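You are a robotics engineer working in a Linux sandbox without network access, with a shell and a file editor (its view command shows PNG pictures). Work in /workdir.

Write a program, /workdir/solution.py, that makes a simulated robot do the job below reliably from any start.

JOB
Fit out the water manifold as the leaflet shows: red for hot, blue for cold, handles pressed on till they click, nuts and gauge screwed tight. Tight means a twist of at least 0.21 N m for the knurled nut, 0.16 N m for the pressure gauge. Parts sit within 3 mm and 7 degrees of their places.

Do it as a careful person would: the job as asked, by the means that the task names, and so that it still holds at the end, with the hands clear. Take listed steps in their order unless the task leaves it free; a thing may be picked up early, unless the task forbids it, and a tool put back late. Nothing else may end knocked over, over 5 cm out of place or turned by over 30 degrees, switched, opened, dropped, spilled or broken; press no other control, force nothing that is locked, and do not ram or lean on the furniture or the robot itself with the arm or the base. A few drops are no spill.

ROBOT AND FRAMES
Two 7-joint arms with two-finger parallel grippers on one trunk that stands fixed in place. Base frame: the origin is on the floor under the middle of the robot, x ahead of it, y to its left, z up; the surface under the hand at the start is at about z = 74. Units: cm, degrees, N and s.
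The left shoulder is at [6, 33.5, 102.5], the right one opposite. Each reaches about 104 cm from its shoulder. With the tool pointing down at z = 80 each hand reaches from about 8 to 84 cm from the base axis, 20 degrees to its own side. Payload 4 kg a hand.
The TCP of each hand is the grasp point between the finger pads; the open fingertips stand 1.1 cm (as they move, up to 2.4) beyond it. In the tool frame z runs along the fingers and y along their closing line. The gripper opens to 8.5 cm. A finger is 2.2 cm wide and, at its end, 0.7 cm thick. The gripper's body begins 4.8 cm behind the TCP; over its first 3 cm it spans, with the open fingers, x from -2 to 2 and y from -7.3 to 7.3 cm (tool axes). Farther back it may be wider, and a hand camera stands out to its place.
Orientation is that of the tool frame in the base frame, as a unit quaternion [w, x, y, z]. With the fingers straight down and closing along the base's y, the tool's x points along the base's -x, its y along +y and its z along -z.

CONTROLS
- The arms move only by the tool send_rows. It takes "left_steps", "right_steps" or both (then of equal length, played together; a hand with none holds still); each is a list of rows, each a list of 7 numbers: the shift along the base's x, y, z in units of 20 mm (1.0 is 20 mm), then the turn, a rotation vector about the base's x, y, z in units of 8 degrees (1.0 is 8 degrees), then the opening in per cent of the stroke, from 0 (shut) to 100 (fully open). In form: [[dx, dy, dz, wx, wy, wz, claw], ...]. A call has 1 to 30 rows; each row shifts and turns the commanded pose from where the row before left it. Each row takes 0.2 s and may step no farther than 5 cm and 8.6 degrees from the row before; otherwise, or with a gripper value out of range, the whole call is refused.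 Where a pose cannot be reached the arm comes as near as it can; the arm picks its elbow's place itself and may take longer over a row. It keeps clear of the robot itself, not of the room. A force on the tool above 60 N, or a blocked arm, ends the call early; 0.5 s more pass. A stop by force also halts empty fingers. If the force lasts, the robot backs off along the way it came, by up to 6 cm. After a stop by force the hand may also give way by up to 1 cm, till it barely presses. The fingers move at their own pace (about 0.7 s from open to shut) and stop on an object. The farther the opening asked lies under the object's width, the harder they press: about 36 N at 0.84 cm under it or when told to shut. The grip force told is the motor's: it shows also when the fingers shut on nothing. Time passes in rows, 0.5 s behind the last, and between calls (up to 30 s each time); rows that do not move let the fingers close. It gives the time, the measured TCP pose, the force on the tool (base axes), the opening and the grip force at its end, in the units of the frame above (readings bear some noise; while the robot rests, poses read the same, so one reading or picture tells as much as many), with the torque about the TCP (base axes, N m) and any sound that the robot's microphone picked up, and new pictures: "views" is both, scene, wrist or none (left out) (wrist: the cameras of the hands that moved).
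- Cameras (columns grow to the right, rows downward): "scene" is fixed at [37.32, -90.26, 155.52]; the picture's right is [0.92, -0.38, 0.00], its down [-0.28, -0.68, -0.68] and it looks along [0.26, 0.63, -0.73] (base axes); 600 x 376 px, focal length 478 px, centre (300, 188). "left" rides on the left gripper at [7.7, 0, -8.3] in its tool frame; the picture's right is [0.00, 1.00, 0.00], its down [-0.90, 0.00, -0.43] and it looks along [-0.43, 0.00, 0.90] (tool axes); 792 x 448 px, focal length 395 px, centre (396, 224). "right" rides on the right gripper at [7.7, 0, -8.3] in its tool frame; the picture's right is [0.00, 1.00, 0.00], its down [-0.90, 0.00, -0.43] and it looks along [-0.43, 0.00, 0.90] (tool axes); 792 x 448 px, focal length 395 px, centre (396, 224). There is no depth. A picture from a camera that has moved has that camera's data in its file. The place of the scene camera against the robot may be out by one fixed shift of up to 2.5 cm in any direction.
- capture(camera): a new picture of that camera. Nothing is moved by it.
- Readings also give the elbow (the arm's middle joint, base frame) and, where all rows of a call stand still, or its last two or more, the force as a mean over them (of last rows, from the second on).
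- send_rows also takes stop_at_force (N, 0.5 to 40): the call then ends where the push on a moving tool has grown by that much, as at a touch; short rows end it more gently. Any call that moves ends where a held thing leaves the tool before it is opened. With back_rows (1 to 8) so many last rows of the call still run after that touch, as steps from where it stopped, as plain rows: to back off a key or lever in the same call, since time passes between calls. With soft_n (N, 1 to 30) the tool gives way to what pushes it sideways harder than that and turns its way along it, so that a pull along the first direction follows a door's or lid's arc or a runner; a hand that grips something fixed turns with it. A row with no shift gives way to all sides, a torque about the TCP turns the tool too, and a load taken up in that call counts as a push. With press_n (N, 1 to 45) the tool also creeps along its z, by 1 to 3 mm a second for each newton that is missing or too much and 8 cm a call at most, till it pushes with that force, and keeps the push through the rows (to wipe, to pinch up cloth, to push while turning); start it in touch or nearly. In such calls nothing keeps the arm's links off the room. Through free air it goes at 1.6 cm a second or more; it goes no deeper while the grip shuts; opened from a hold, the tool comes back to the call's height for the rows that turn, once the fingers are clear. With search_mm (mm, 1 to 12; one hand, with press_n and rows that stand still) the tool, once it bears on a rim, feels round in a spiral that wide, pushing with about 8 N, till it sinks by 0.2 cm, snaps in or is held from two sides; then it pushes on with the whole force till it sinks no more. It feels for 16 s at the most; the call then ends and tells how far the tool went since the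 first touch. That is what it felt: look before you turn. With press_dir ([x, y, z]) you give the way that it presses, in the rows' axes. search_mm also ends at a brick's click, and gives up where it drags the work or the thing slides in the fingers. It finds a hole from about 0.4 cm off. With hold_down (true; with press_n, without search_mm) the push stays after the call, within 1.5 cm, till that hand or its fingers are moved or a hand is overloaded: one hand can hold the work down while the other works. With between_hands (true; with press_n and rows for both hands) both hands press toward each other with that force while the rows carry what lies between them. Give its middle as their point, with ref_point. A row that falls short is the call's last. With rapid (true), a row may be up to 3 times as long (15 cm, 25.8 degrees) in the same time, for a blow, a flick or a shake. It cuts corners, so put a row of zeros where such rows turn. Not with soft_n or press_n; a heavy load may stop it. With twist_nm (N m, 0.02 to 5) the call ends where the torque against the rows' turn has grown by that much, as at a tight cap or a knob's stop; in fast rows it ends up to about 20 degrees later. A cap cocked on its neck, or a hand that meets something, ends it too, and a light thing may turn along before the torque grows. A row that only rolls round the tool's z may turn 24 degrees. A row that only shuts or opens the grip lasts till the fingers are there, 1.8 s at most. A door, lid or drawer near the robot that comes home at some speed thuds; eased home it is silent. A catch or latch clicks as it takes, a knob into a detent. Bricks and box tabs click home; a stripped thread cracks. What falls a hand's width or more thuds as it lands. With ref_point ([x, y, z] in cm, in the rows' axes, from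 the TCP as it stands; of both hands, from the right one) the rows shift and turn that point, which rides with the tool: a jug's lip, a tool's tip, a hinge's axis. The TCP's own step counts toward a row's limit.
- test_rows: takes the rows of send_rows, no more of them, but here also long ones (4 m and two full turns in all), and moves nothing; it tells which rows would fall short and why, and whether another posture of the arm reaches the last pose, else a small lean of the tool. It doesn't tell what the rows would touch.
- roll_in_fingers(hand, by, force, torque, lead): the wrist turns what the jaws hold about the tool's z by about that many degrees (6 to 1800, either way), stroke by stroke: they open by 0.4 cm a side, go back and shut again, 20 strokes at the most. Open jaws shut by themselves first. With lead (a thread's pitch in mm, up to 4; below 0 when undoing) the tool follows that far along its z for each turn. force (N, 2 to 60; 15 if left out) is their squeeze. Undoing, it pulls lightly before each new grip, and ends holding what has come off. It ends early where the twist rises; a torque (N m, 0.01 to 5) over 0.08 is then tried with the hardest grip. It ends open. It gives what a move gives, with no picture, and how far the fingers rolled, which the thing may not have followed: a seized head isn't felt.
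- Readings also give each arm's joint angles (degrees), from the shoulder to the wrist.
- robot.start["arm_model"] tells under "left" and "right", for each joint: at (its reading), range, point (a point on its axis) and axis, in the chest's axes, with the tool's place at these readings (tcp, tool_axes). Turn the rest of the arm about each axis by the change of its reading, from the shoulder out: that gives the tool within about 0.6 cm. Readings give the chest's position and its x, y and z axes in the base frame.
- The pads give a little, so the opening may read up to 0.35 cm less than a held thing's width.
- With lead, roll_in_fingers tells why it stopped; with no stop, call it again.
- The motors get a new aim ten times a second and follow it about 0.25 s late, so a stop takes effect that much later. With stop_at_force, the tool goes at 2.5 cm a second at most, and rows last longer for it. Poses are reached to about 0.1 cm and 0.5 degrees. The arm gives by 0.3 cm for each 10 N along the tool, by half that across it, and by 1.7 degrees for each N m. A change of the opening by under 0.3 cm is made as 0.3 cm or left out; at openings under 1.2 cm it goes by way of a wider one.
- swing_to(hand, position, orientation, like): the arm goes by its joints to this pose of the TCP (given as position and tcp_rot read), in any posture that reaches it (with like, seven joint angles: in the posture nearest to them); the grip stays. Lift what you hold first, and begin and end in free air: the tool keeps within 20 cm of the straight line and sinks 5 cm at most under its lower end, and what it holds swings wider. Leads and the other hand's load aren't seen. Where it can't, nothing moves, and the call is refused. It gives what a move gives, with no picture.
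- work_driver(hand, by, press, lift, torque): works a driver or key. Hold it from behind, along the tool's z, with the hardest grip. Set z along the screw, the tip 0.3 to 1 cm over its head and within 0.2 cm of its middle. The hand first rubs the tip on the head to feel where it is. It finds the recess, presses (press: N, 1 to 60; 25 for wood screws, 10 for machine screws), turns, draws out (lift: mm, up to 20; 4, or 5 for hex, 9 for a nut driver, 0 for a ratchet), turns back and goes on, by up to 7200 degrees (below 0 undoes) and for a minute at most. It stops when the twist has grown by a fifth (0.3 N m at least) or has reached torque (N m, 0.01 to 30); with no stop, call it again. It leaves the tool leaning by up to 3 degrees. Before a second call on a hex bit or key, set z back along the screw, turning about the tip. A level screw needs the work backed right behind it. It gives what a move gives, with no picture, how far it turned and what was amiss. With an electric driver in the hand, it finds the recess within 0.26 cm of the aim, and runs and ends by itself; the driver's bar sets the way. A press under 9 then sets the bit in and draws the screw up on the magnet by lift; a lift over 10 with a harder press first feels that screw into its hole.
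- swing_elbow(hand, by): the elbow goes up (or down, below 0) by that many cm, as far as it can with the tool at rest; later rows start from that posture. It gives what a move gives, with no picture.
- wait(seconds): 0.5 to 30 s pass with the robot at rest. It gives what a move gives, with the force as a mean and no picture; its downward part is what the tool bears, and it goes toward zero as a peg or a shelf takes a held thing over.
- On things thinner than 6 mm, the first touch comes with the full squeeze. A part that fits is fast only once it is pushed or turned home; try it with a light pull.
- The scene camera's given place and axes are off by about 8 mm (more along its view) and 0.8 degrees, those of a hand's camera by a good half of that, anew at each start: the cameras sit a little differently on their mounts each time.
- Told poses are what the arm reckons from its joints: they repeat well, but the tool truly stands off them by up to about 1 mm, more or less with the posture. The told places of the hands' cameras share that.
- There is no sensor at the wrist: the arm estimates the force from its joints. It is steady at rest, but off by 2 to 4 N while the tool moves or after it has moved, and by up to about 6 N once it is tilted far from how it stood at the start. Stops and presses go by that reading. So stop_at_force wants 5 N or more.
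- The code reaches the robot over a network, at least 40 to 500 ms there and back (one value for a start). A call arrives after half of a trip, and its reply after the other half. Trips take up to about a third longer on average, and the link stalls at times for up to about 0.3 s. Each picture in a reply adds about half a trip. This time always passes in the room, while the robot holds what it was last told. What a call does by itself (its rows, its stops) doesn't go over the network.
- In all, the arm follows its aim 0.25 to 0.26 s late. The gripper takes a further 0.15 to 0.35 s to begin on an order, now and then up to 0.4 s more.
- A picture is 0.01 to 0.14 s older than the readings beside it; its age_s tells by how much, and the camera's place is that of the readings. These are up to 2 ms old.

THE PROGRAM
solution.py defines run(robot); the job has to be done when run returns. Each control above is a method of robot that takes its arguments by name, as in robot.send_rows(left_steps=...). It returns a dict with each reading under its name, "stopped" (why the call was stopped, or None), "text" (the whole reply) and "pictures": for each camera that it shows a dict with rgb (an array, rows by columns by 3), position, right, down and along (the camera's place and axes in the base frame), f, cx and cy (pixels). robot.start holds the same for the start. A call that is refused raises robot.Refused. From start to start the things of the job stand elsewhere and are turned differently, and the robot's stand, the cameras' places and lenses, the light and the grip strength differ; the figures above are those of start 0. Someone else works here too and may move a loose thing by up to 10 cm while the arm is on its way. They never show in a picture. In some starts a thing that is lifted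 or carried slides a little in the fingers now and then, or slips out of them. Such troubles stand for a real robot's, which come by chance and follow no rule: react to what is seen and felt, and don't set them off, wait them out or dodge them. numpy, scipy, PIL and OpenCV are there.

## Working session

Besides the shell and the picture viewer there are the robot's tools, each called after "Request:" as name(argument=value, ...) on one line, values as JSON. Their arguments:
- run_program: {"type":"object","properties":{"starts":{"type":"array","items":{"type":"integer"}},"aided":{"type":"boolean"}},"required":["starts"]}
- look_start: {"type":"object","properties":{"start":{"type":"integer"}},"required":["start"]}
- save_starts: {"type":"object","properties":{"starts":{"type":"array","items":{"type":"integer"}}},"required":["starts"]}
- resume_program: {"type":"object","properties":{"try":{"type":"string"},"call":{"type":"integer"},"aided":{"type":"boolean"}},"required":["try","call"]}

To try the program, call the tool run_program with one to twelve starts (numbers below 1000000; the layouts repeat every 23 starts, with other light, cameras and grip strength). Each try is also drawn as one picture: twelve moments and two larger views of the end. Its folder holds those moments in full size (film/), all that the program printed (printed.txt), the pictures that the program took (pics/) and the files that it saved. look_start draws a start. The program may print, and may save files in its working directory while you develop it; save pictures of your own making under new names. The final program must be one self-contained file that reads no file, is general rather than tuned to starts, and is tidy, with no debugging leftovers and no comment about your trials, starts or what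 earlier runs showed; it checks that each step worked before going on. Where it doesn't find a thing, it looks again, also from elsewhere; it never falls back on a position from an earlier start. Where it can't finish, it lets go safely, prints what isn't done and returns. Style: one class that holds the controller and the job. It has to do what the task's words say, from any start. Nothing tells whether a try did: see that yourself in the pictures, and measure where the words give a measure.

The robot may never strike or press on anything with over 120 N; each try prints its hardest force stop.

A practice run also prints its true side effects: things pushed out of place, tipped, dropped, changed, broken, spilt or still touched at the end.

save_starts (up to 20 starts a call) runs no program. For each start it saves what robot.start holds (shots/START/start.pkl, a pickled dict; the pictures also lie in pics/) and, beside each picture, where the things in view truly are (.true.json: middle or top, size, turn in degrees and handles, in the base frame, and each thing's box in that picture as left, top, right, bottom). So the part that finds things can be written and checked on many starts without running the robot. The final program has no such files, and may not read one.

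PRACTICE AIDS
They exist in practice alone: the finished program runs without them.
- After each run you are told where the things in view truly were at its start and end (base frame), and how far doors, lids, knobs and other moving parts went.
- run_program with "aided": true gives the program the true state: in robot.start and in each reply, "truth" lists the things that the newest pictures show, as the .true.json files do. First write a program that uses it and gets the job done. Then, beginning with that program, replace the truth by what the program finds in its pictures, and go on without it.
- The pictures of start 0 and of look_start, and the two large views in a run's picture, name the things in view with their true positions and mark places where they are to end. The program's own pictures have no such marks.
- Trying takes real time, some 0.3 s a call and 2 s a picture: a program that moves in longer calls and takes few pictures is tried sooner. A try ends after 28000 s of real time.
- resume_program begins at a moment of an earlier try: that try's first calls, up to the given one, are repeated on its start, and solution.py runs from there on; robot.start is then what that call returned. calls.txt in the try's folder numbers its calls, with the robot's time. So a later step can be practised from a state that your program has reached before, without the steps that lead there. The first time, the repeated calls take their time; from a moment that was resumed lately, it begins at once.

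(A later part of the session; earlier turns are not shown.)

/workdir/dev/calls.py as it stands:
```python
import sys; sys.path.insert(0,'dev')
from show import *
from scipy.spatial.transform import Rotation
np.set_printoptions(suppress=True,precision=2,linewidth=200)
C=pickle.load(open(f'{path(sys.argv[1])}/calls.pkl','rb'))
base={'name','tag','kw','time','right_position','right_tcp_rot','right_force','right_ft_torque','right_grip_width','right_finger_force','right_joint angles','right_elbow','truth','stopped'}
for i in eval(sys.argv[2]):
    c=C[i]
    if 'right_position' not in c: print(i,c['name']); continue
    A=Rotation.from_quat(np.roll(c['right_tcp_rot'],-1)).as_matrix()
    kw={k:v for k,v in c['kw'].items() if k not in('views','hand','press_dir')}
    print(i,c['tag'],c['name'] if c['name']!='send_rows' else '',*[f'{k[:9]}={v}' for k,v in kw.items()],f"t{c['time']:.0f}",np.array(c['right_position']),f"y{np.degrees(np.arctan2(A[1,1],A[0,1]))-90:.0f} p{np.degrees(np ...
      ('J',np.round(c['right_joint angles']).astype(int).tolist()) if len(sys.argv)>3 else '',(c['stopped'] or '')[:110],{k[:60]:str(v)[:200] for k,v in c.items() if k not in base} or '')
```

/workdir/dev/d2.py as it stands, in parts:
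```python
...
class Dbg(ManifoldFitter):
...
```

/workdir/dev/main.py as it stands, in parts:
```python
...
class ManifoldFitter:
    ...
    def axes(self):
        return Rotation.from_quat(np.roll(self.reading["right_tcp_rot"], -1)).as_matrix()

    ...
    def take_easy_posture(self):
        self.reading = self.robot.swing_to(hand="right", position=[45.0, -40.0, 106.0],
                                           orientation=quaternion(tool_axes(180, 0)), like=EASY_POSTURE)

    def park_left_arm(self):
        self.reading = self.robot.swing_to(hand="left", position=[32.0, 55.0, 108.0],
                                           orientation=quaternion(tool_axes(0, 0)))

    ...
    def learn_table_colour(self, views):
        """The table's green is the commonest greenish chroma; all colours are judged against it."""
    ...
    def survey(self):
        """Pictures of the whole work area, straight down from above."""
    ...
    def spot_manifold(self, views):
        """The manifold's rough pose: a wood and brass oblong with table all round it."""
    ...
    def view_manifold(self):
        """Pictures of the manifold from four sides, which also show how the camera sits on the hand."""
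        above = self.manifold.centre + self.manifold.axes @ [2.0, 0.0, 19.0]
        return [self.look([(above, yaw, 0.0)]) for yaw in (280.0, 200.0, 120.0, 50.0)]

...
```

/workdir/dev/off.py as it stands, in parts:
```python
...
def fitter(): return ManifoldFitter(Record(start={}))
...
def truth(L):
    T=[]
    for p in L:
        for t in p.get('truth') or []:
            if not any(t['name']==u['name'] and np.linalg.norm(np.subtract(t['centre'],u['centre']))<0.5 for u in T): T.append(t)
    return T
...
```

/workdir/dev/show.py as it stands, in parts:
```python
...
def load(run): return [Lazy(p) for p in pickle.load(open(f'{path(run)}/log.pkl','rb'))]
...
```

```bash
cd /workdir && cat runs/016_start7/notes.txt | cut -c1-190 | head -120
```

```text
[14 t54 v12] study_scene () => None | tcp [ 59.44 -13.55  93.01] w 8.52
[14 t54 v12] next_plan (handle[63.32 -2.68 81.3 ] l0) => <lay handle[ 61.67 -34.4   74.79] l103 s0.75 hold[248.   0.] sk0 as0 -> [ 60.2 -36.2  76.5][200.   0.]> | tcp [ 59.44 -13.55  93.01] 
[21 t97 v14] pick  => True | tcp [ 61.55 -34.47  76.51] w 2.68
[26 t104 v14] set_down  => None | tcp [ 60.2  -36.22  76.3 ] w 3.88
[26 t104 v14] next_plan (handle[63.32 -2.68 81.3 ] l0) => <stand handle[ 60.22 -36.24  74.8 ] l103 s0.76 hold[110.  45.] sk0 as0 -> [ 60.1 -38.4  76.3][280. -58.]> | tcp [ 60.2  -36.22  76.3
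[34 t120 v16] pick  => True | tcp [ 60.73 -37.57  76.44] w 4.44
[40 t138 v16] set_down  => None | tcp [ 60.18 -38.39  76.14] w 5.68
[40 t138 v16] next_plan (handle[63.32 -2.68 81.3 ] l0) => <fit handle[ 59.83 -36.53  75.26] l1 s0.76 hold[191.   0.] sk0 as0 -> [63.3 -2.7 83.8][180.  -0.]> | tcp [ 60.18 -38.39  76.14] w 5.
[48 t153 v18] pick  => True | tcp [ 59.77 -36.56  77.78] w 1.0
[50 t157 v19] check_hold  => None | tcp [63.25 -2.65 85.87] w 1.0
[56 t165 v19] press (35,6) =>  | tcp [63.33 -2.65 84.41] w 1.0
[58 t170 v19] press (35,6) => snap | tcp [63.2  -2.7  83.75] w 1.0
[58 t170 v19] put_on  => True | tcp [63.2  -2.7  83.75] w 1.0
[60 t173 v20] install (handle[63.32 -2.68 81.3 ] l0) => True | tcp [63.26 -2.67 89.6 ] w 1.68
[60 t173 v20] next_plan (handle[63.33 -9.28 81.3 ] l0) => <lay handle[ 52.73 -29.45  74.79] l103 s0.83 hold[244.   8.] sk0 as0 -> [ 56.9 -37.   76.4][120.   8.]> | tcp [63.26 -2.67 89.6 ] w 
[68 t190 v22] pick  => True | tcp [ 52.71 -29.32  76.44] w 4.4
[73 t200 v22] set_down  => None | tcp [ 56.97 -37.05  76.3 ] w 5.6
[73 t200 v22] next_plan (handle[63.33 -9.28 81.3 ] l0) => <stand handle[ 56.87 -36.76  74.79] l103 s0.74 hold[120.  45.] sk0 as0 -> [ 61.3 -37.9  76.3][280. -58.]> | tcp [ 56.97 -37.05  76.3
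[81 t211 v24] pick  => True | tcp [ 57.57 -37.97  76.46] w 4.4
[87 t228 v24] set_down  => None | tcp [ 61.29 -37.95  75.97] w 5.56
[87 t228 v24] next_plan (handle[63.33 -9.28 81.3 ] l0) => <fit handle[ 60.96 -36.05  75.26] l1 s0.74 hold[190.   0.] sk0 as0 -> [63.3 -9.3 83.8][180.  -1.]> | tcp [ 61.29 -37.95  75.97] w 5.
[97 t245 v26] pick  => True | tcp [ 60.84 -36.16  77.75] w 1.0
[99 t249 v27] check_hold  => None | tcp [63.34 -9.25 85.85] w 1.0
[104 t256 v27] press (35,6) =>  | tcp [63.17 -9.28 83.73] w 1.0
[104 t256 v27] put_on  => True | tcp [63.17 -9.28 83.73] w 1.0
[106 t260 v28] install (handle[63.33 -9.28 81.3 ] l0) => True | tcp [63.27 -9.3  89.34] w 1.68
[106 t260 v28] next_plan (handle[ 63.34 -17.68  81.3 ] l0) => <lay handle[ 72.84 -41.13  74.79] l103 s0.57 hold[172.   0.] sk0 as0 -> [ 71.4 -37.9  76.3][80.  0.]> | tcp [63.27 -9.3  89.34] 
[114 t273 v30] pick  => True | tcp [ 73.38 -41.18  76.38] w 4.4
[119 t282 v30] set_down  => None | tcp [ 71.37 -37.85  76.16] w 5.6
[119 t282 v30] next_plan (handle[ 63.34 -17.68  81.3 ] l0) => <stand handle[ 71.53 -37.24  74.8 ] l104 s0.47 hold[80. 45.] sk0 as0 -> [ 71.2 -39.2  76.3][260. -59.]> | tcp [ 71.37 -37.85  76
[126 t293 v32] pick  => True | tcp [ 71.25 -38.62  76.5 ] w 4.4
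[132 t311 v32] set_down  => None | tcp [ 71.14 -39.22  76.14] w 5.6
[132 t311 v32] next_plan (handle[ 63.34 -17.68  81.3 ] l0) => <fit handle[ 71.47 -37.3   75.25] l0 s0.47 hold[171.   0.] sk0 as0 -> [ 63.3 -17.7  83.8][180.   0.]> | tcp [ 71.14 -39.22  76.1
[141 t327 v34] pick  => True | tcp [ 71.36 -37.25  77.77] w 1.0
[143 t330 v35] check_hold  => None | tcp [ 63.38 -17.65  85.9 ] w 1.0
[147 t336 v35] press (35,6) =>  | tcp [ 63.42 -17.67  84.48] w 1.0
[149 t341 v35] press (35,6) => snap | tcp [ 63.16 -17.68  83.74] w 1.0
[149 t341 v35] put_on  => True | tcp [ 63.16 -17.68  83.74] w 1.0
[151 t344 v36] install (handle[ 63.34 -17.68  81.3 ] l0) => True | tcp [ 63.2  -17.65  89.75] w 1.68
[151 t344 v36] next_plan (handle[ 63.34 -24.28  81.3 ] l0) => <lay handle[ 75.8  -23.69  74.79] l103 s0.75 hold[151.  -8.] sk15 as0 -> [ 71.9 -37.2  76.5][160.  -8.]> | tcp [ 63.2  -17.65  8
[158 t354 v38] pick  => True | tcp [ 75.79 -23.79  76.6 ] w 2.6
[163 t361 v38] set_down  => None | tcp [ 71.9  -37.2   76.61] w 3.76
[167 t370 v41] look_around ([ 71.79 -37.    74.79]) => None | tcp [ 69.8  -32.72  93.47] w 8.52
[167 t370 v41] next_plan (handle[ 63.34 -24.28  81.3 ] l0) => <stand handle[ 71.81 -37.23  74.79] l103 s0.76 hold[247. -54.] sk0 as0 -> [ 71.4 -39.1  76.6][80. 49.]> | tcp [ 69.8  -32.72  93
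[173 t379 v43] pick  => True | tcp [ 71.21 -38.95  76.32] w 4.4
[180 t398 v43] set_down  => None | tcp [ 71.39 -39.1   76.39] w 5.56
[180 t398 v43] next_plan (handle[ 63.34 -24.28  81.3 ] l0) => <fit handle[ 71.74 -37.27  75.26] l0 s0.75 hold[170.   0.] sk0 as0 -> [ 63.3 -24.3  83.8][180.   0.]> | tcp [ 71.39 -39.1   76.3
[188 t410 v45] pick  => True | tcp [ 71.68 -37.22  77.78] w 1.0
[190 t414 v46] check_hold  => None | tcp [ 63.44 -24.28  85.86] w 1.0
[194 t420 v46] press (35,6) =>  | tcp [ 63.35 -24.25  84.41] w 1.0
[196 t425 v46] press (35,6) => snap | tcp [ 63.18 -24.3   83.74] w 1.0
[196 t425 v46] put_on  => True | tcp [ 63.18 -24.3   83.74] w 1.0
[198 t428 v47] install (handle[ 63.34 -24.28  81.3 ] l0) => True | tcp [ 63.24 -24.35  89.58] w 1.68
[198 t428 v47] next_plan (gauge[ 68.04 -13.48  82.2 ] l0) => <fit gauge[59.51  3.58 76.3 ] l0 s0.81 hold[255.   0.] sk0 as0 -> [ 68.  -13.5  84.6][180.   0.]> | tcp [ 63.24 -24.35  89.58] w 
[206 t439 v49] pick  => True | tcp [59.56  3.62 78.77] w 4.88
[208 t444 v50] check_hold  => None | tcp [ 68.14 -13.37  86.34] w 4.88
[214 t468 v50] press (10) =>  | tcp [ 68.03 -13.5   84.59] w 4.88
[214 t468 v50] put_on  => True | tcp [ 68.03 -13.5   84.59] w 4.88
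[263 t594 v50] screw  => 1099.89 | tcp [ 67.99 -13.5   84.16] w 5.56
[264 t595 v51] install (gauge[ 68.04 -13.48  82.2 ] l0) => True | tcp [ 68.23 -13.45  89.92] w 5.56
[264 t595 v51] next_plan (pipe[57.5  -2.69 82.2 ] l0) => <fit pipe[50.53 13.63 78.1 ] l0 s0.92 hold[240.   0.] sk0 as0 -> [57.5 -2.7 85.6][180.  -0.]> | tcp [ 68.23 -13.45  89.92] w 5.56
[270 t603 v53] pick  => True | tcp [50.56 13.73 81.45] w 1.56
[272 t608 v54] check_hold  => None | tcp [57.43 -2.67 88.31] w 1.56
[276 t613 v54] put_on  => True | tcp [57.54 -2.67 85.54] w 1.56
[278 t616 v55] install (pipe[57.5  -2.69 82.2 ] l0) => True | tcp [57.51 -2.7  91.53] w 2.24
[278 t616 v55] next_plan (pipe[57.51 -9.29 82.2 ] l0) => <fit pipe[60.5  13.66 78.1 ] l0 s0.91 hold[195.  -8.] sk0 as0 -> [57.3 -9.3 85.6][180.  -8.]> | tcp [57.51 -2.7  91.53] w 2.24
[286 t627 v57] pick  => True | tcp [60.47 13.58 81.46] w 1.56
[288 t630 v58] check_hold  => None | tcp [57.29 -9.22 88.53] w 1.56
[292 t636 v58] put_on  => True | tcp [57.43 -9.26 85.59] w 1.56
[294 t639 v59] install (pipe[57.51 -9.29 82.2 ] l0) => True | tcp [57.4  -9.23 91.44] w 2.24
[294 t639 v59] next_plan (pipe[ 57.52 -17.69  82.2 ] l0) => <fit pipe[55.51 13.7  78.1 ] l0 s0.90 hold[225.   0.] sk0 as0 -> [ 57.5 -17.7  85.6][180.   0.]> | tcp [57.4  -9.23 91.44] w 2.24
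[302 t649 v61] pick  => True | tcp [55.49 13.68 81.44] w 1.6
[304 t653 v62] check_hold  => None | tcp [ 57.52 -17.75  88.54] w 1.6
[306 t657 v62] put_on  => True | tcp [ 57.48 -17.7   85.53] w 1.6
[308 t660 v63] install (pipe[ 57.52 -17.69  82.2 ] l0) => True | tcp [ 57.49 -17.66  91.36] w 2.32
[308 t660 v63] next_plan (pipe[ 57.52 -24.29  82.2 ] l0) => <fit pipe[65.52 13.67 78.1 ] l0 s0.86 hold[195. -16.] sk0 as0 -> [ 57.2 -24.3  85.5][180. -16.]> | tcp [ 57.49 -17.66  91.36] w 2.
[315 t670 v65] pick  => True | tcp [65.21 13.63 81.38] w 1.56
[317 t674 v66] check_hold  => None | tcp [ 57.24 -24.3   88.34] w 1.56
[321 t680 v66] put_on  => True | tcp [ 57.19 -24.33  85.53] w 1.56
[323 t683 v67] install (pipe[ 57.52 -24.29  82.2 ] l0) => True | tcp [ 57.18 -24.35  91.4 ] w 2.24
[323 t683 v67] next_plan (ferrule[57.5  -2.69 81.  ] l0) => <fit ferrule[ 64.98 -43.97  74.5 ] l0 s0.83 hold[180.   0.] sk0 as0 -> [57.5 -2.7 83. ][180.   0.]> | tcp [ 57.18 -24.35  91.4 ] w
[331 t693 v69] pick  => True | tcp [ 64.95 -44.09  76.45] w 2.24
[333 t697 v70] check_hold  => None | tcp [57.51 -2.68 89.42] w 2.24
[335 t704 v70] put_on  => True | tcp [57.56 -2.69 82.94] w 2.24
[337 t707 v71] install (ferrule[57.5  -2.69 81.  ] l0) => True | tcp [57.54 -2.72 88.8 ] w 2.92
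[337 t707 v71] next_plan (ferrule[57.51 -9.29 81.  ] l0) => <fit ferrule[49.58 -4.95 74.5 ] l0 s0.86 hold[240.   0.] sk0 as0 -> [57.5 -9.3 83. ][180.  -0.]> | tcp [57.54 -2.72 88.8 ] w 2.92
[346 t718 v73] pick  => True | tcp [49.56 -5.06 76.55] w 2.12
[348 t722 v74] check_hold  => None | tcp [57.56 -9.31 89.43] w 2.12
[350 t729 v74] put_on  => True | tcp [57.49 -9.3  83.05] w 2.12
[352 t732 v75] install (ferrule[57.51 -9.29 81.  ] l0) => True | tcp [57.53 -9.28 89.1 ] w 2.84
[352 t732 v75] next_plan (ferrule[ 57.52 -17.69  81.  ] l0) => <fit ferrule[ 49.01 -23.66  74.5 ] l0 s0.94 hold[135.   0.] sk0 as0 -> [ 57.5 -17.7  83. ][180.   0.]> | tcp [57.53 -9.28 89.1 
[360 t742 v77] pick  => True | tcp [ 49.03 -23.55  76.59] w 2.24
[362 t746 v78] check_hold  => None | tcp [ 57.64 -17.67  89.48] w 2.24
[366 t754 v78] put_on  => True | tcp [ 57.49 -17.68  83.07] w 2.24
[368 t758 v79] install (ferrule[ 57.52 -17.69  81.  ] l0) => True | tcp [ 57.49 -17.65  88.94] w 2.92
[368 t758 v79] next_plan (ferrule[ 57.52 -24.29  81.  ] l0) => <fit ferrule[ 44.09 -27.99  74.5 ] l0 s0.83 hold[180.   8.] sk0 as0 -> [ 57.2 -24.3  83.1][180.   8.]> | tcp [ 57.49 -17.65  88
[376 t767 v81] pick  => True | tcp [ 43.73 -28.1   76.71] w 2.24
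[378 t769 v82] check_hold  => None | tcp [ 57.21 -24.28  89.49] w 2.24
[382 t778 v82] put_on  => True | tcp [ 57.26 -24.22  83.2 ] w 2.24
[384 t781 v83] install (ferrule[ 57.52 -24.29  81.  ] l0) => True | tcp [ 57.27 -24.28  89.23] w 2.92
[384 t781 v83] next_plan (nut[57.5  -2.69 81.2 ] l0) => <fit nut[39.96 -7.   75.2 ] l0 s0.87 hold[180.   0.] sk0 as0 -> [57.5 -2.7 83.3][225.   0.]> | tcp [ 57.27 -24.28  89.23] w 2.92
[390 t789 v85] pick  => True | tcp [39.92 -7.05 77.31] w 3.08
[392 t793 v86] check_hold  => None | tcp [57.61 -2.61 90.31] w 3.08
[395 t801 v86] put_on  => True | tcp [57.48 -2.68 83.28] w 3.08
[439 t917 v86] screw  => 1150.97 | tcp [57.5  -2.68 82.69] w 3.8
[440 t918 v87] install (nut[57.5  -2.69 81.2 ] l0) => True | tcp [57.57 -2.73 88.74] w 3.8
[440 t918 v87] next_plan (nut[57.51 -9.29 81.2 ] l0) => <fit nut[44.87  6.34 75.2 ] l0 s0.85 hold[210.   0.] sk0 as0 -> [57.5 -9.3 83.3][225.  -0.]> | tcp [57.57 -2.73 88.74] w 3.8
[447 t927 v89] pick  => True | tcp [44.84  6.31 77.32] w 3.16
[449 t931 v90] check_hold  => None | tcp [57.48 -9.28 90.13] w 3.16
[452 t939 v90] put_on  => True | tcp [57.48 -9.28 83.34] w 3.12
[496 t1067 v90] screw  => 1091.96 | tcp [57.53 -9.22 82.77] w 3.8
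[497 t1068 v91] install (nut[57.51 -9.29 81.2 ] l0) => True | tcp [57.52 -9.24 88.86] w 3.8
[497 t1068 v91] next_plan (nut[ 57.52 -17.69  81.2 ] l0) => <fit nut[66.68  8.23 75.2 ] l0 s0.86 hold[240.  -8.] sk0 as0 -> [ 57.3 -17.6  83.1][150.  -8.]> | tcp [57.52 -9.24 88.86] w 3.8
[504 t1078 v93] pick  => True | tcp [66.51  8.01 77.07] w 3.16
[506 t1083 v94] check_hold  => None | tcp [ 57.35 -17.47  90.06] w 3.16
[510 t1092 v94] put_on  => True | tcp [ 57.3  -17.58  83.1 ] w 3.16
[557 t1212 v94] screw  => 1095.58 | tcp [ 57.53 -17.74  82.73] w 3.8
[558 t1214 v95] install (nut[ 57.52 -17.69  81.2 ] l0) => True | tcp [ 57.46 -17.75  88.73] w 3.8
[558 t1214 v95] next_plan (nut[ 57.52 -24.29  81.2 ] l0) => <stand nut[83.51 14.72 75.2 ] l0 s0.82 hold[180. -50.] sk0 as0 -> [45.5  3.7 76.6][120. -50.]> | tcp [ 57.46 -17.75  88.73] w 3.8
[566 t1226 v97] pick  => True | tcp [82.37 14.62 76.51] w 3.04
```

```bash
cd /workdir && python dev/calls.py 016_start8 "range(170,181)" | cut -c1-220; python dev/calls.py 016_start14 "range(190,200)" | cut -c1-220; python dev/calls.py 016_start0 "range(104,114)" | cut -c1-260; cat > tmp/c1.py <<'E'
exec(open('dev/off.py').read())
for r in ('016_start8','016_start14','016_start10'):
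    L=load(r); T=truth(L[:12]); print(r,[t for t in T if 'gauge' in t['name']])
    f=fitter(); vars(f).update(pickle.load(open(f'tmp/state_{r}.pkl','rb')))
    for p in f.loose:
        if p.kind=='gauge': print(p.centre,p.axes[:,2],p.score)
E
python tmp/c1.py
```

```text
170 set_down  right_ste=2 stop_at_f=8 t367 [52.71 -6.08 77.64] y-240 p-54.0 w4.99 F [-1. -0.  1.]   {"right joints allow a turn about the tool's z of": '[100.0, -320.0]'}
171 set_down  right_ste=6 stop_at_f=6 t369 [52.71 -6.13 77.15] y-240 p-54.0 w4.99 F [-2. -0.  4.]   {"right joints allow a turn about the tool's z of": '[100.0, -320.0]'}
172 set_down  right_ste=1 t370 [52.73 -6.17 77.03] y-240 p-53.9 w6.14 F [-2.  0.  1.]   {'right_mean force': '[-2.36, -0.12, 2.17]', "right joints allow a turn about the tool's z of": '[100.0, -320.0]'}
173 pick  right_ste=3 t371 [52.69 -6.18 82.17] y-240 p-53.8 w6.14 F [-3. -2.  3.]   {"right joints allow a turn about the tool's z of": '[100.0, -320.0]'}
174 pick  right_ste=25 t377 [53.44 -7.46 82.26] y-240 p44.7 w6.56 F [-1.  0.  5.]   {'right_mean force': '[-0.92, 0.42, 5.1]', "right joints allow a turn about the tool's z of": '[140.0, -290.0]'}
175 look_around  right_ste=1 t378 [53.44 -7.46 82.28] y-240 p44.8 w8.48 F [-1.  0.  5.]   {'right_mean force': '[-0.97, 0.47, 5.06]', "right joints allow a turn about the tool's z of": '[140.0, -290.0]'}
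176 look_around  right_ste=12 t382 [ 52.79 -10.5   93.63] y-209 p-20.0 w8.48 F [-0.  1.  2.]   {'right_mean force': '[-0.49, 0.41, 2.1]', "right joints allow a turn about the tool's z of": '[170.0, -270.0]'}
177 look_around  right_ste=11 t384 [46.09 -9.56 93.57] y-149 p-20.0 w8.48 F [-1.  1.  3.]   {'right_mean force': '[-1.53, 1.35, 2.44]', "right joints allow a turn about the tool's z of": '[240.0, -240.0]'}
178 look_around  right_ste=11 t388 [48.47 -3.27 93.63] y-89 p-19.7 w8.48 F [-2.  0.  4.]   {'right_mean force': '[-2.11, 0.24, 3.69]', "right joints allow a turn about the tool's z of": '[290.0, -170.0]'}
179 pick  right_ste=25 t394 [53.53 -7.67 82.09] y-240 p45.0 w6.56 F [-3.  0.  4.]   {'right_mean force': '[-2.62, 0.65, 4.05]', "right joints allow a turn about the tool's z of": '[140.0, -290.0]'}
180 look_around  right_ste=1 t396 [53.52 -7.67 82.07] y-240 p45.0 w8.48 F [-3.  0.  4.]   {'right_mean force': '[-2.87, 0.37, 4.22]', "right joints allow a turn about the tool's z of": '[140.0, -290.0]'}
190 press  right_ste=6 press_n=35 search_mm=4 t406 [ 63.3  -34.34  83.86] y-180 p-0.7 w1.0 F [ 1. -1.  3.]  stopped in row 6 (right hand): it sank and bears again, or is held from two sides; the commanded pose is now t {
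191 press  right_ste=4 press_n=4 t408 [ 63.3  -34.34  83.86] y-180 p-0.8 w1.0 F [ 0. -0.  4.]   {'right_mean force': '[0.58, -0.68, 3.96]', "right joints allow a turn about the tool's z of": '[210.0, -210.0]'}
192 install  right_ste=1 t409 [ 63.3  -34.33  83.72] y-180 p-0.7 w1.67 F [0. 0. 2.]   {'right_mean force': '[0.36, -0.35, 2.94]', "right joints allow a turn about the tool's z of": '[210.0, -210.0]'}
193 install  right_ste=4 t411 [ 63.39 -34.32  89.76] y-180 p-0.8 w1.67 F [-0.  0.  2.]   {'right_mean force': '[-0.24, 0.2, 2.03]', "right joints allow a turn about the tool's z of": '[210.0, -210.0]'}
194 pick  right_ste=9 t416 [ 76.83 -11.22  82.67] y-178 p-7.9 w6.56 F [ 0. -0.  2.]   {'right_mean force': '[1.03, -0.18, 2.17]', "right joints allow a turn about the tool's z of": '[170.0, -200.0]'}
195 look_around  right_ste=1 t417 [ 76.83 -11.24  82.71] y-178 p-8.0 w8.48 F [ 1. -0.  2.]   {'right_mean force': '[0.61, -0.41, 2.33]', "right joints allow a turn about the tool's z of": '[170.0, -200.0]'}
196 look_around  right_ste=9 t420 [ 74.96 -15.94  93.63] y-222 p-20.1 w8.48 F [1. 1. 1.]   {'right_mean force': '[0.5, 0.64, 0.99]', "right joints allow a turn about the tool's z of": '[130.0, -250.0]'}
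197 look_around  right_ste=11 t423 [ 68.77 -13.51  93.59] y-162 p-20.2 w8.48 F [2. 0. 1.]   {'right_mean force': '[1.48, 0.37, 0.41]', "right joints allow a turn about the tool's z of": '[210.0, -210.0]'}
198 look_around  right_ste=11 t426 [72.34 -7.95 93.54] y-102 p-19.5 w8.48 F [ 0. -1.  2.]   {'right_mean force': '[0.41, -0.69, 2.04]', "right joints allow a turn about the tool's z of": '[250.0, -120.0]'}
199 pick  right_ste=13 t432 [ 76.93 -11.16  82.16] y-178 p-8.1 w6.56 F [2. 0. 2.]   {'right_mean force': '[1.59, -0.14, 1.56]', "right joints allow a turn about the tool's z of": '[170.0, -200.0]'}
104 put_on  right_ste=3 t333 [ 68.21 -32.8   85.01] y-180 p-0.2 w1.01 F [-1.  1.  0.]   {'right_mean force': '[-0.79, 0.97, 0.13]', "right joints allow a turn about the tool's z of": '[210.0, -200.0]'}
105 put_on  right_ste=6 stop_at_f=7 t334 [ 68.22 -32.81  84.7 ] y-180 p0.2 w1.01 F [0. 1. 2.]  stopped in row 5 (right hand): the force on the tool changed by as much as was asked; the commanded pose now l {"right joints allow a turn about the tool's z of": '[
106 press  right_ste=6 press_n=35 t336 [ 68.15 -32.8   84.06] y-180 p-0.1 w1.01 F [-15.  -0.  34.]   {'right_mean force': '[-9.35, -0.17, 21.52]', "right joints allow a turn about the tool's z of": '[210.0, -200.0]', 'heard': 'snap'}
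107 press  right_ste=4 press_n=4 t338 [ 68.16 -32.8   84.07] y-180 p0.0 w1.01 F [-3. -1.  4.]   {'right_mean force': '[-5.88, -0.63, 11.62]', "right joints allow a turn about the tool's z of": '[210.0, -200.0]'}
108 install  right_ste=1 t339 [ 68.26 -32.79  84.07] y-180 p-0.0 w1.68 F [ 1. -0.  2.]   {'right_mean force': '[-1.49, -0.58, 2.69]', "right joints allow a turn about the tool's z of": '[210.0, -200.0]'}
109 install  right_ste=4 t341 [ 68.32 -32.83  90.15] y-180 p0.1 w1.68 F [ 0. -1.  0.]   {'right_mean force': '[-0.18, -0.55, 0.31]', "right joints allow a turn about the tool's z of": '[200.0, -180.0]'}
110 pick  right_ste=10 t345 [ 88.43 -57.28  79.5 ] y-156 p-38.9 w5.09 F [-1.  0.  2.]   {'right_mean force': '[-0.74, -0.1, 1.93]', "right joints allow a turn about the tool's z of": '[240.0, -110.0]'}
111 look_around  right_ste=1 t346 [ 88.43 -57.28  79.51] y-156 p-38.9 w8.47 F [-1.  0.  2.]   {'right_mean force': '[-0.85, 0.26, 2.1]', "right joints allow a turn about the tool's z of": '[240.0, -110.0]'}
112 look_around  right_ste=17 t350 [ 75.65 -49.27  93.6 ] y-256 p-20.3 w8.47 F [-2. -2.  1.]   {'right_mean force': '[-2.4, -2.6, 0.78]', "right joints allow a turn about the tool's z of": '[120.0, -240.0]'}
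113 look_around  right_ste=11 t354 [ 81.92 -54.95  93.61] y-196 p-19.7 w8.47 F [ 0. -1.  2.]   {'right_mean force': '[-0.41, -0.45, 1.95]', "right joints allow a turn about the tool's z of": '[190.0, -170.0]'}
016_start8 []
[90.59 -0.51 76.5 ] [ 0.99 -0.11 -0.  ] 0.7647201599931099
016_start14 []
[ 75.76 -11.27  76.5 ] [1.   0.03 0.  ] 0.7567399402373037
016_start10 []
[78.26 18.89 75.9 ] [ 0.   -0.79  0.62] 0.6265555195206577
```

```bash
cd /workdir && cat dev/main.py dev/d2.py > solution.py && cat >> solution.py <<'E'
def only_survey(s):
    s.park_left_arm(); s.take_easy_posture(); views=s.survey(); s.learn_table_colour(views); s.manifold=s.spot_manifold(views); s.view_manifold()
Dbg.run=only_survey
E
python - <<'E'
import pickle,glob
s=pickle.load(open(sorted(glob.glob('/workdir/shots/*/start.pkl'))[0],'rb'))
m=s['arm_model']['right']
print([ (j['range']) for j in (m['joints'] if isinstance(m,dict) and 'joints' in m else m)])
E
```

```text
Traceback (most recent call last):
  File "<stdin>", line 4, in <module>
TypeError: string indices must be integers, not 'str'
```

Request:
run_program(starts=[12,13,15,16,17,18,19,20,21,22], aided=true)

```text
start 12: the program ran to its end; ended at 42 s after 14 calls; force stops 0; side effects: none; picture: runs/018_start12/film.png
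truly, at the start (base frame, cm): red pipe middle [50.5, 3.7, 78.1], turned -90.0 degrees; ferrule middle [51.5, -17.2, 74.5], turned -178.0 degrees; red pipe middle [60.5, 3.7, 78.1], turned -90.0 degrees; ferrule middle [60.8, -42.8, 74.5], turned -149.0 degrees; blue pipe middle [65.5, 3.7, 78.1], turned -90.0 degrees; ferrule middle [75.8, -31.7, 74.5], turned 81.0 degrees; blue pipe middle [55.5, 3.7, 78.1], turned -90.0 degrees; ferrule middle [46.2, -26.6, 74.5], turned -97.0 degrees; knurled nut middle [44.9, -4.7, 75.2], turned 12.0 degrees; red valve handle middle [41.7, -44.3, 74.8], turned -103.0 degrees; knurled nut middle [56.8, 10.8, 75.2], turned 104.0 degrees; red valve handle middle [35.8, -46.9, 74.8], turned -2.0 degrees; knurled nut middle [40.4, -20.3, 75.2], turned 88.0 degrees; blue valve handle middle [52.3, -26.6, 74.8], turned 143.0 degrees; knurled nut middle [63.4, 10.9, 75.2], turned -68.0 degrees; blue valve handle middle [70.5, -50.0, 74.8], turned -92.0 degrees
truly, at the end (base frame, cm): red pipe middle [50.5, 3.7, 78.1], turned -90.0 degrees; ferrule middle [51.5, -17.2, 74.5], turned -178.0 degrees; red pipe middle [60.5, 3.7, 78.1], turned -90.0 degrees; ferrule middle [60.8, -42.8, 74.5], turned -149.0 degrees; blue pipe middle [65.5, 3.7, 78.1], turned -90.0 degrees; ferrule middle [75.8, -31.7, 74.5], turned 81.0 degrees; blue pipe middle [55.5, 3.7, 78.1], turned -90.0 degrees; ferrule middle [46.2, -26.6, 74.5], turned -97.0 degrees; knurled nut middle [44.9, -4.7, 75.2], turned 12.0 degrees; red valve handle middle [41.7, -44.3, 74.8], turned -103.0 degrees; knurled nut middle [56.8, 10.8, 75.2], turned 104.0 degrees; red valve handle middle [35.8, -46.9, 74.8], turned -2.0 degrees; knurled nut middle [40.4, -20.3, 75.2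], turned 88.0 degrees; blue valve handle middle [52.3, -26.6, 74.8], turned 143.0 degrees; knurled nut middle [63.4, 10.9, 75.2], turned -68.0 degrees; blue valve handle middle [70.5, -50.0, 74.8], turned -92.0 degrees

start 13: the program ran to its end; ended at 43 s after 14 calls; force stops 0; side effects: none; picture: runs/018_start13/film.png
truly, at the start (base frame, cm): red pipe middle [50.5, 8.7, 78.1], turned -90.0 degrees; ferrule middle [49.6, -13.8, 74.5], turned 163.0 degrees; red pipe middle [60.5, 8.7, 78.1], turned -90.0 degrees; ferrule middle [72.6, -36.6, 74.5], turned -156.0 degrees; blue pipe middle [65.5, 8.7, 78.1], turned -90.0 degrees; ferrule middle [81.8, -43.0, 74.5], turned -63.0 degrees; blue pipe middle [55.5, 8.7, 78.1], turned -90.0 degrees; ferrule middle [75.9, -28.1, 74.5], turned -7.0 degrees; knurled nut middle [43.8, 10.1, 75.2], turned 31.0 degrees; red valve handle middle [47.5, -37.0, 74.8], turned 79.0 degrees; knurled nut middle [48.3, -4.7, 75.2], turned 141.0 degrees; red valve handle middle [71.3, -42.3, 74.8], turned 59.0 degrees; knurled nut middle [75.0, -1.3, 75.2], turned -31.0 degrees; blue valve handle middle [47.6, -22.1, 74.8], turned 37.0 degrees; knurled nut middle [76.2, 7.0, 75.2], turned 177.0 degrees; blue valve handle middle [58.7, -37.0, 74.8], turned 176.0 degrees
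truly, at the end (base frame, cm): red pipe middle [50.5, 8.7, 78.1], turned -90.0 degrees; ferrule middle [49.6, -13.8, 74.5], turned 163.0 degrees; red pipe middle [60.5, 8.7, 78.1], turned -90.0 degrees; ferrule middle [72.6, -36.6, 74.5], turned -156.0 degrees; blue pipe middle [65.5, 8.7, 78.1], turned -90.0 degrees; ferrule middle [81.8, -43.0, 74.5], turned -63.0 degrees; blue pipe middle [55.5, 8.7, 78.1], turned -90.0 degrees; ferrule middle [75.9, -28.1, 74.5], turned -7.0 degrees; knurled nut middle [43.8, 10.1, 75.2], turned 31.0 degrees; red valve handle middle [47.5, -37.0, 74.8], turned 79.0 degrees; knurled nut middle [48.3, -4.7, 75.2], turned 141.0 degrees; red valve handle middle [71.3, -42.3, 74.8], turned 59.0 degrees; knurled nut middle [75.0, -1.3, 75.2], turned -31.0 degrees; blue valve handle middle [47.6, -22.1, 74.8], turned 37.0 degrees; knurled nut middle [76.2, 7.0, 75.2], turned 177.0 degrees; blue valve handle middle [58.7, -37.0, 74.8], turned 176.0 degrees

start 15: the program ran to its end; ended at 54 s after 14 calls; force stops 0; side effects: none; picture: runs/018_start15/film.png
truly, at the start (base frame, cm): red pipe middle [50.5, 8.7, 78.1], turned -90.0 degrees; ferrule middle [76.7, -43.7, 74.5], turned -132.0 degrees; red pipe middle [60.5, 8.7, 78.1], turned -90.0 degrees; ferrule middle [49.3, -22.3, 74.5], turned -115.0 degrees; blue pipe middle [65.5, 8.7, 78.1], turned -90.0 degrees; ferrule middle [41.2, -33.1, 74.5], turned -105.0 degrees; blue pipe middle [55.5, 8.7, 78.1], turned -90.0 degrees; ferrule middle [58.6, -41.6, 74.5], turned -35.0 degrees; knurled nut middle [80.3, 10.7, 75.2], turned -170.0 degrees; red valve handle middle [43.9, -40.5, 74.8], turned -109.0 degrees; knurled nut middle [75.4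, 1.6, 75.2], turned -93.0 degrees; red valve handle middle [75.4, -28.5, 74.8], turned 93.0 degrees; knurled nut middle [53.6, 1.8, 75.2], turned -96.0 degrees; blue valve handle middle [47.0, -48.8, 74.8], turned 96.0 degrees; knurled nut middle [64.5, 14.0, 75.2], turned 172.0 degrees; blue valve handle middle [64.1, -46.1, 74.8], turned 84.0 degrees
truly, at the end (base frame, cm): red pipe middle [50.5, 8.7, 78.1], turned -90.0 degrees; ferrule middle [76.7, -43.7, 74.5], turned -132.0 degrees; red pipe middle [60.5, 8.7, 78.1], turned -90.0 degrees; ferrule middle [49.3, -22.3, 74.5], turned -115.0 degrees; blue pipe middle [65.5, 8.7, 78.1], turned -90.0 degrees; ferrule middle [41.2, -33.1, 74.5], turned -105.0 degrees; blue pipe middle [55.5, 8.7, 78.1], turned -90.0 degrees; ferrule middle [58.6, -41.6, 74.5], turned -35.0 degrees; knurled nut middle [80.3, 10.7, 75.2], turned -170.0 degrees; red valve handle middle [43.9, -40.5, 74.8], turned -109.0 degrees; knurled nut middle [75.4, 1.6, 75.2], turned -93.0 degrees; red valve handle middle [75.4, -28.5, 74.8], turned 93.0 degrees; knurled nut middle [53.6, 1.8, 75.2], turned -96.0 degrees; blue valve handle middle [47.0, -48.8, 74.8], turned 96.0 degrees; knurled nut middle [64.5, 14.0, 75.2], turned 172.0 degrees; blue valve handle middle [64.1, -46.1, 74.8], turned 84.0 degrees

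start 16: the program ran to its end; ended at 54 s after 14 calls; force stops 0; side effects: none; picture: runs/018_start16/film.png
truly, at the start (base frame, cm): red pipe middle [50.5, 3.7, 78.1], turned -90.0 degrees; ferrule middle [76.3, -35.7, 74.5], turned 67.0 degrees; red pipe middle [60.5, 3.7, 78.1], turned -90.0 degrees; ferrule middle [41.3, -21.7, 74.5], turned -18.0 degrees; blue pipe middle [65.5, 3.7, 78.1], turned -90.0 degrees; ferrule middle [40.6, -31.7, 74.5], turned -162.0 degrees; blue pipe middle [55.5, 3.7, 78.1], turned -90.0 degrees; ferrule middle [36.6, -36.3, 74.5], turned -131.0 degrees; knurled nut middle [75.1, -15.7, 75.2], turned -3.0 degrees; red valve handle middle [54.1, -40.3, 74.8], turned -159.0 degrees; knurled nut middle [48.6, -24.5, 75.2], turned -134.0 degrees; red valve handle middle [75.7, -44.1, 74.8], turned -100.0 degrees; knurled nut middle [85.8, 5.7, 75.2], turned -50.0 degrees; blue valve handle middle [48.2, -31.2, 74.8], turned 160.0 degrees; knurled nut middle [33.1, -3.3, 75.2], turned 51.0 degrees; blue valve handle middle [60.8, -49.3, 74.8], turned 13.0 degrees
truly, at the end (base frame, cm): red pipe middle [50.5, 3.7, 78.1], turned -90.0 degrees; ferrule middle [76.3, -35.7, 74.5], turned 67.0 degrees; red pipe middle [60.5, 3.7, 78.1], turned -90.0 degrees; ferrule middle [41.3, -21.7, 74.5], turned -18.0 degrees; blue pipe middle [65.5, 3.7, 78.1], turned -90.0 degrees; ferrule middle [40.6, -31.7, 74.5], turned -162.0 degrees; blue pipe middle [55.5, 3.7, 78.1], turned -90.0 degrees; ferrule middle [36.6, -36.3, 74.5], turned -131.0 degrees; knurled nut middle [75.1, -15.7, 75.2], turned -3.0 degrees; red valve handle middle [54.1, -40.3, 74.8], turned -159.0 degrees; knurled nut middle [48.6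, -24.5, 75.2], turned -134.0 degrees; red valve handle middle [75.7, -44.1, 74.8], turned -100.0 degrees; knurled nut middle [85.8, 5.7, 75.2], turned -50.0 degrees; blue valve handle middle [48.2, -31.2, 74.8], turned 160.0 degrees; knurled nut middle [33.1, -3.3, 75.2], turned 51.0 degrees; blue valve handle middle [60.8, -49.3, 74.8], turned 13.0 degrees

start 17: the program ran to its end; ended at 56 s after 14 calls; force stops 0; side effects: none; picture: runs/018_start17/film.png
truly, at the start (base frame, cm): red pipe middle [55.5, 8.7, 78.1], turned -90.0 degrees; ferrule middle [52.5, -27.4, 74.5], turned -6.0 degrees; red pipe middle [65.5, 8.7, 78.1], turned -90.0 degrees; ferrule middle [75.3, -38.2, 74.5], turned -101.0 degrees; blue pipe middle [70.5, 8.7, 78.1], turned -90.0 degrees; ferrule middle [60.7, -48.2, 74.5], turned -133.0 degrees; blue pipe middle [60.5, 8.7, 78.1], turned -90.0 degrees; ferrule middle [52.5, -42.4, 74.5], turned 40.0 degrees; knurled nut middle [49.2, -7.8, 75.2], turned -101.0 degrees; red valve handle middle [73.5, -47.1, 74.8], turned 119.0 degrees; knurled nut middle [39.8, -8.5, 75.2], turned -96.0 degrees; red valve handle middle [79.1, -19.4, 74.8], turned 112.0 degrees; knurled nut middle [68.3, 0.9, 75.2], turned 148.0 degrees; blue valve handle middle [49.0, -33.3, 74.8], turned 76.0 degrees; knurled nut middle [63.0, 14.5, 75.2], turned -147.0 degrees; blue valve handle middle [81.3, -45.5, 74.8], turned 176.0 degrees
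truly, at the end (base frame, cm): red pipe middle [55.5, 8.7, 78.1], turned -90.0 degrees; ferrule middle [52.5, -27.4, 74.5], turned -6.0 degrees; red pipe middle [65.5, 8.7, 78.1], turned -90.0 degrees; ferrule middle [75.3, -38.2, 74.5], turned -101.0 degrees; blue pipe middle [70.5, 8.7, 78.1], turned -90.0 degrees; ferrule middle [60.7, -48.2, 74.5], turned -133.0 degrees; blue pipe middle [60.5, 8.7, 78.1], turned -90.0 degrees; ferrule middle [52.5, -42.4, 74.5], turned 40.0 degrees; knurled nut middle [49.2, -7.8, 75.2], turned -101.0 degrees; red valve handle middle [73.5, -47.1, 74.8], turned 119.0 degrees; knurled nut middle [39.8, -8.5, 75.2], turned -96.0 degrees; red valve handle middle [79.1, -19.4, 74.8], turned 112.0 degrees; knurled nut middle [68.3, 0.9, 75.2], turned 148.0 degrees; blue valve handle middle [49.0, -33.3, 74.8], turned 76.0 degrees; knurled nut middle [63.0, 14.5, 75.2], turned -147.0 degrees; blue valve handle middle [81.3, -45.5, 74.8], turned 176.0 degrees

start 18: the program ran to its end; ended at 56 s after 14 calls; force stops 0; side effects: none; picture: runs/018_start18/film.png
truly, at the start (base frame, cm): red pipe middle [50.5, 13.7, 78.1], turned -90.0 degrees; ferrule middle [81.1, -35.1, 74.5], turned -117.0 degrees; red pipe middle [60.5, 13.7, 78.1], turned -90.0 degrees; ferrule middle [63.9, -36.2, 74.5], turned 131.0 degrees; blue pipe middle [65.5, 13.7, 78.1], turned -90.0 degrees; ferrule middle [50.6, -37.4, 74.5], turned 110.0 degrees; blue pipe middle [55.5, 13.7, 78.1], turned -90.0 degrees; ferrule middle [59.3, -44.1, 74.5], turned 156.0 degrees; knurled nut middle [53.0, 5.5, 75.2], turned -2.0 degrees; red valve handle middle [91.2, -41.0, 74.8], turned -115.0 degrees; knurled nut middle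 [74.6, -2.2, 75.2], turned -173.0 degrees; red valve handle middle [83.7, -42.7, 74.8], turned -172.0 degrees; knurled nut middle [70.6, 5.7, 75.2], turned 124.0 degrees; blue valve handle middle [43.7, -40.6, 74.8], turned 84.0 degrees; knurled nut middle [45.8, 7.2, 75.2], turned 63.0 degrees; blue valve handle middle [73.7, -18.1, 74.8], turned 125.0 degrees
truly, at the end (base frame, cm): red pipe middle [50.5, 13.7, 78.1], turned -90.0 degrees; ferrule middle [81.1, -35.1, 74.5], turned -117.0 degrees; red pipe middle [60.5, 13.7, 78.1], turned -90.0 degrees; ferrule middle [63.9, -36.2, 74.5], turned 131.0 degrees; blue pipe middle [65.5, 13.7, 78.1], turned -90.0 degrees; ferrule middle [50.6, -37.4, 74.5], turned 110.0 degrees; blue pipe middle [55.5, 13.7, 78.1], turned -90.0 degrees; ferrule middle [59.3, -44.1, 74.5], turned 156.0 degrees; knurled nut middle [53.0, 5.5, 75.2], turned -2.0 degrees; red valve handle middle [91.2, -41.0, 74.8], turned -115.0 degrees; knurled nut middle [74.6, -2.2, 75.2], turned -173.0 degrees; red valve handle middle [83.7, -42.7, 74.8], turned -172.0 degrees; knurled nut middle [70.6, 5.7, 75.2], turned 124.0 degrees; blue valve handle middle [43.7, -40.6, 74.8], turned 84.0 degrees; knurled nut middle [45.8, 7.2, 75.2], turned 63.0 degrees; blue valve handle middle [73.7, -18.1, 74.8], turned 125.0 degrees

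start 19: the program ran to its end; ended at 59 s after 14 calls; force stops 0; side effects: none; picture: runs/018_start19/film.png
truly, at the start (base frame, cm): red pipe middle [55.5, 3.7, 78.1], turned -90.0 degrees; ferrule middle [39.7, -37.3, 74.5], turned 155.0 degrees; red pipe middle [65.5, 3.7, 78.1], turned -90.0 degrees; ferrule middle [70.7, -53.4, 74.5], turned 63.0 degrees; blue pipe middle [70.5, 3.7, 78.1], turned -90.0 degrees; ferrule middle [51.1, -41.1, 74.5], turned 85.0 degrees; blue pipe middle [60.5, 3.7, 78.1], turned -90.0 degrees; ferrule middle [50.3, -33.7, 74.5], turned 136.0 degrees; knurled nut middle [44.1, -20.6, 75.2], turned 124.0 degrees; red valve handle middle [59.7, -46.4, 74.8], turned -166.0 degrees; knurled nut middle [84.9, 10.4, 75.2], turned -125.0 degrees; red valve handle middle [74.1, -44.0, 74.8], turned 46.0 degrees; knurled nut middle [48.4, -28.3, 75.2], turned 102.0 degrees; blue valve handle middle [52.0, -20.0, 74.8], turned 115.0 degrees; knurled nut middle [81.4, -31.5, 75.2], turned 153.0 degrees; blue valve handle middle [81.0, -40.1, 74.8], turned -29.0 degrees
truly, at the end (base frame, cm): red pipe middle [55.5, 3.7, 78.1], turned -90.0 degrees; ferrule middle [39.7, -37.3, 74.5], turned 155.0 degrees; red pipe middle [65.5, 3.7, 78.1], turned -90.0 degrees; ferrule middle [70.7, -53.4, 74.5], turned 63.0 degrees; blue pipe middle [70.5, 3.7, 78.1], turned -90.0 degrees; ferrule middle [51.1, -41.1, 74.5], turned 85.0 degrees; blue pipe middle [60.5, 3.7, 78.1], turned -90.0 degrees; ferrule middle [50.3, -33.7, 74.5], turned 136.0 degrees; knurled nut middle [44.1, -20.6, 75.2], turned 124.0 degrees; red valve handle middle [59.7, -46.4, 74.8], turned -166.0 degrees; knurled nut middle [84.9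, 10.4, 75.2], turned -125.0 degrees; red valve handle middle [74.1, -44.0, 74.8], turned 46.0 degrees; knurled nut middle [48.4, -28.3, 75.2], turned 102.0 degrees; blue valve handle middle [52.0, -20.0, 74.8], turned 115.0 degrees; knurled nut middle [81.4, -31.5, 75.2], turned 153.0 degrees; blue valve handle middle [81.0, -40.1, 74.8], turned -29.0 degrees

start 20: the program ran to its end; ended at 54 s after 14 calls; force stops 0; side effects: none; picture: runs/018_start20/film.png
truly, at the start (base frame, cm): red pipe middle [50.5, 3.7, 78.1], turned -90.0 degrees; ferrule middle [65.2, -56.2, 74.5], turned 9.0 degrees; red pipe middle [60.5, 3.7, 78.1], turned -90.0 degrees; ferrule middle [42.6, -33.3, 74.5], turned 104.0 degrees; blue pipe middle [65.5, 3.7, 78.1], turned -90.0 degrees; ferrule middle [80.7, -49.2, 74.5], turned -98.0 degrees; blue pipe middle [55.5, 3.7, 78.1], turned -90.0 degrees; ferrule middle [45.9, -49.7, 74.5], turned 91.0 degrees; knurled nut middle [38.8, 3.2, 75.2], turned -66.0 degrees; red valve handle middle [51.5, -17.2, 74.8], turned -151.0 degrees; knurled nut middle [49.0, -32.5, 75.2], turned -81.0 degrees; red valve handle middle [73.3, -41.3, 74.8], turned -149.0 degrees; knurled nut middle [67.5, 10.0, 75.2], turned -107.0 degrees; blue valve handle middle [57.4, -48.8, 74.8], turned -177.0 degrees; knurled nut middle [76.5, -24.2, 75.2], turned -98.0 degrees; blue valve handle middle [46.6, -39.4, 74.8], turned 157.0 degrees
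truly, at the end (base frame, cm): red pipe middle [50.5, 3.7, 78.1], turned -90.0 degrees; ferrule middle [65.2, -56.2, 74.5], turned 9.0 degrees; red pipe middle [60.5, 3.7, 78.1], turned -90.0 degrees; ferrule middle [42.6, -33.3, 74.5], turned 104.0 degrees; blue pipe middle [65.5, 3.7, 78.1], turned -90.0 degrees; ferrule middle [80.7, -49.2, 74.5], turned -98.0 degrees; blue pipe middle [55.5, 3.7, 78.1], turned -90.0 degrees; ferrule middle [45.9, -49.7, 74.5], turned 91.0 degrees; knurled nut middle [38.8, 3.2, 75.2], turned -66.0 degrees; red valve handle middle [51.5, -17.2, 74.8], turned -151.0 degrees; knurled nut middle [49.0, -32.5, 75.2], turned -81.0 degrees; red valve handle middle [73.3, -41.3, 74.8], turned -149.0 degrees; knurled nut middle [67.5, 10.0, 75.2], turned -107.0 degrees; blue valve handle middle [57.4, -48.8, 74.8], turned -177.0 degrees; knurled nut middle [76.5, -24.2, 75.2], turned -98.0 degrees; blue valve handle middle [46.6, -39.4, 74.8], turned 157.0 degrees

start 21: the program ran to its end; ended at 55 s after 14 calls; force stops 0; side effects: none; picture: runs/018_start21/film.png
truly, at the start (base frame, cm): red pipe middle [50.5, 13.7, 78.1], turned -90.0 degrees; ferrule middle [46.1, -21.9, 74.5], turned 102.0 degrees; red pipe middle [60.5, 13.7, 78.1], turned -90.0 degrees; ferrule middle [59.5, -34.7, 74.5], turned -147.0 degrees; blue pipe middle [65.5, 13.7, 78.1], turned -90.0 degrees; ferrule middle [50.5, -39.0, 74.5], turned 5.0 degrees; blue pipe middle [55.5, 13.7, 78.1], turned -90.0 degrees; ferrule middle [75.8, -26.6, 74.5], turned -110.0 degrees; knurled nut middle [46.7, -3.1, 75.2], turned 33.0 degrees; red valve handle middle [30.3, -25.5, 74.8], turned 122.0 degrees; knurled nut middle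 [46.7, 4.0, 75.2], turned -178.0 degrees; red valve handle middle [66.2, -39.2, 74.8], turned -39.0 degrees; knurled nut middle [75.3, -2.2, 75.2], turned -149.0 degrees; blue valve handle middle [39.5, -32.7, 74.8], turned 93.0 degrees; knurled nut middle [74.6, -11.1, 75.2], turned 58.0 degrees; blue valve handle middle [56.6, -40.8, 74.8], turned -78.0 degrees
truly, at the end (base frame, cm): red pipe middle [50.5, 13.7, 78.1], turned -90.0 degrees; ferrule middle [46.1, -21.9, 74.5], turned 102.0 degrees; red pipe middle [60.5, 13.7, 78.1], turned -90.0 degrees; ferrule middle [59.5, -34.7, 74.5], turned -147.0 degrees; blue pipe middle [65.5, 13.7, 78.1], turned -90.0 degrees; blue pipe middle [55.5, 13.7, 78.1], turned -90.0 degrees; ferrule middle [75.8, -26.6, 74.5], turned -110.0 degrees; knurled nut middle [46.7, -3.1, 75.2], turned 33.0 degrees; red valve handle middle [30.3, -25.5, 74.8], turned 122.0 degrees; knurled nut middle [46.7, 4.0, 75.2], turned -178.0 degrees; red valve handle middle [66.2, -39.2, 74.8], turned -39.0 degrees; knurled nut middle [75.3, -2.2, 75.2], turned -149.0 degrees; blue valve handle middle [39.5, -32.7, 74.8], turned 93.0 degrees; knurled nut middle [74.6, -11.1, 75.2], turned 58.0 degrees; pressure gauge middle [73.5, 19.5, 76.4], turned 5.0 degrees; manifold leaflet middle [89.6, -13.5, 87.3], turned -90.0 degrees

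start 22: the program ran to its end; ended at 57 s after 14 calls; force stops 0; side effects: none; picture: runs/018_start22/film.png
truly, at the start (base frame, cm): red pipe middle [50.5, 8.7, 78.1], turned -90.0 degrees; ferrule middle [75.6, -16.0, 74.5], turned -74.0 degrees; red pipe middle [60.5, 8.7, 78.1], turned -90.0 degrees; ferrule middle [76.5, -22.7, 74.5], turned -38.0 degrees; blue pipe middle [65.5, 8.7, 78.1], turned -90.0 degrees; ferrule middle [51.9, -41.0, 74.5], turned 107.0 degrees; blue pipe middle [55.5, 8.7, 78.1], turned -90.0 degrees; ferrule middle [45.4, -23.8, 74.5], turned -170.0 degrees; knurled nut middle [42.5, -9.7, 75.2], turned 144.0 degrees; red valve handle middle [88.2, -43.7, 74.8], turned 101.0 degrees; knurled nut middle [78.7, 13.2, 75.2], turned 78.0 degrees; red valve handle middle [61.8, -43.7, 74.8], turned -104.0 degrees; knurled nut middle [33.1, -3.4, 75.2], turned -68.0 degrees; blue valve handle middle [47.0, -32.5, 74.8], turned -164.0 degrees; knurled nut middle [39.5, -18.7, 75.2], turned -89.0 degrees; blue valve handle middle [57.9, -49.8, 74.8], turned 22.0 degrees
truly, at the end (base frame, cm): red pipe middle [50.5, 8.7, 78.1], turned -90.0 degrees; ferrule middle [75.6, -16.0, 74.5], turned -74.0 degrees; red pipe middle [60.5, 8.7, 78.1], turned -90.0 degrees; ferrule middle [76.5, -22.7, 74.5], turned -38.0 degrees; blue pipe middle [65.5, 8.7, 78.1], turned -90.0 degrees; ferrule middle [51.9, -41.0, 74.5], turned 107.0 degrees; blue pipe middle [55.5, 8.7, 78.1], turned -90.0 degrees; ferrule middle [45.4, -23.8, 74.5], turned -170.0 degrees; knurled nut middle [42.5, -9.7, 75.2], turned 144.0 degrees; red valve handle middle [88.2, -43.7, 74.8], turned 101.0 degrees; knurled nut middle [78.7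, 13.2, 75.2], turned 78.0 degrees; red valve handle middle [61.8, -43.7, 74.8], turned -104.0 degrees; knurled nut middle [33.1, -3.4, 75.2], turned -68.0 degrees; blue valve handle middle [47.0, -32.5, 74.8], turned -164.0 degrees; knurled nut middle [39.5, -18.7, 75.2], turned -89.0 degrees; blue valve handle middle [57.9, -49.8, 74.8], turned 22.0 degrees
```

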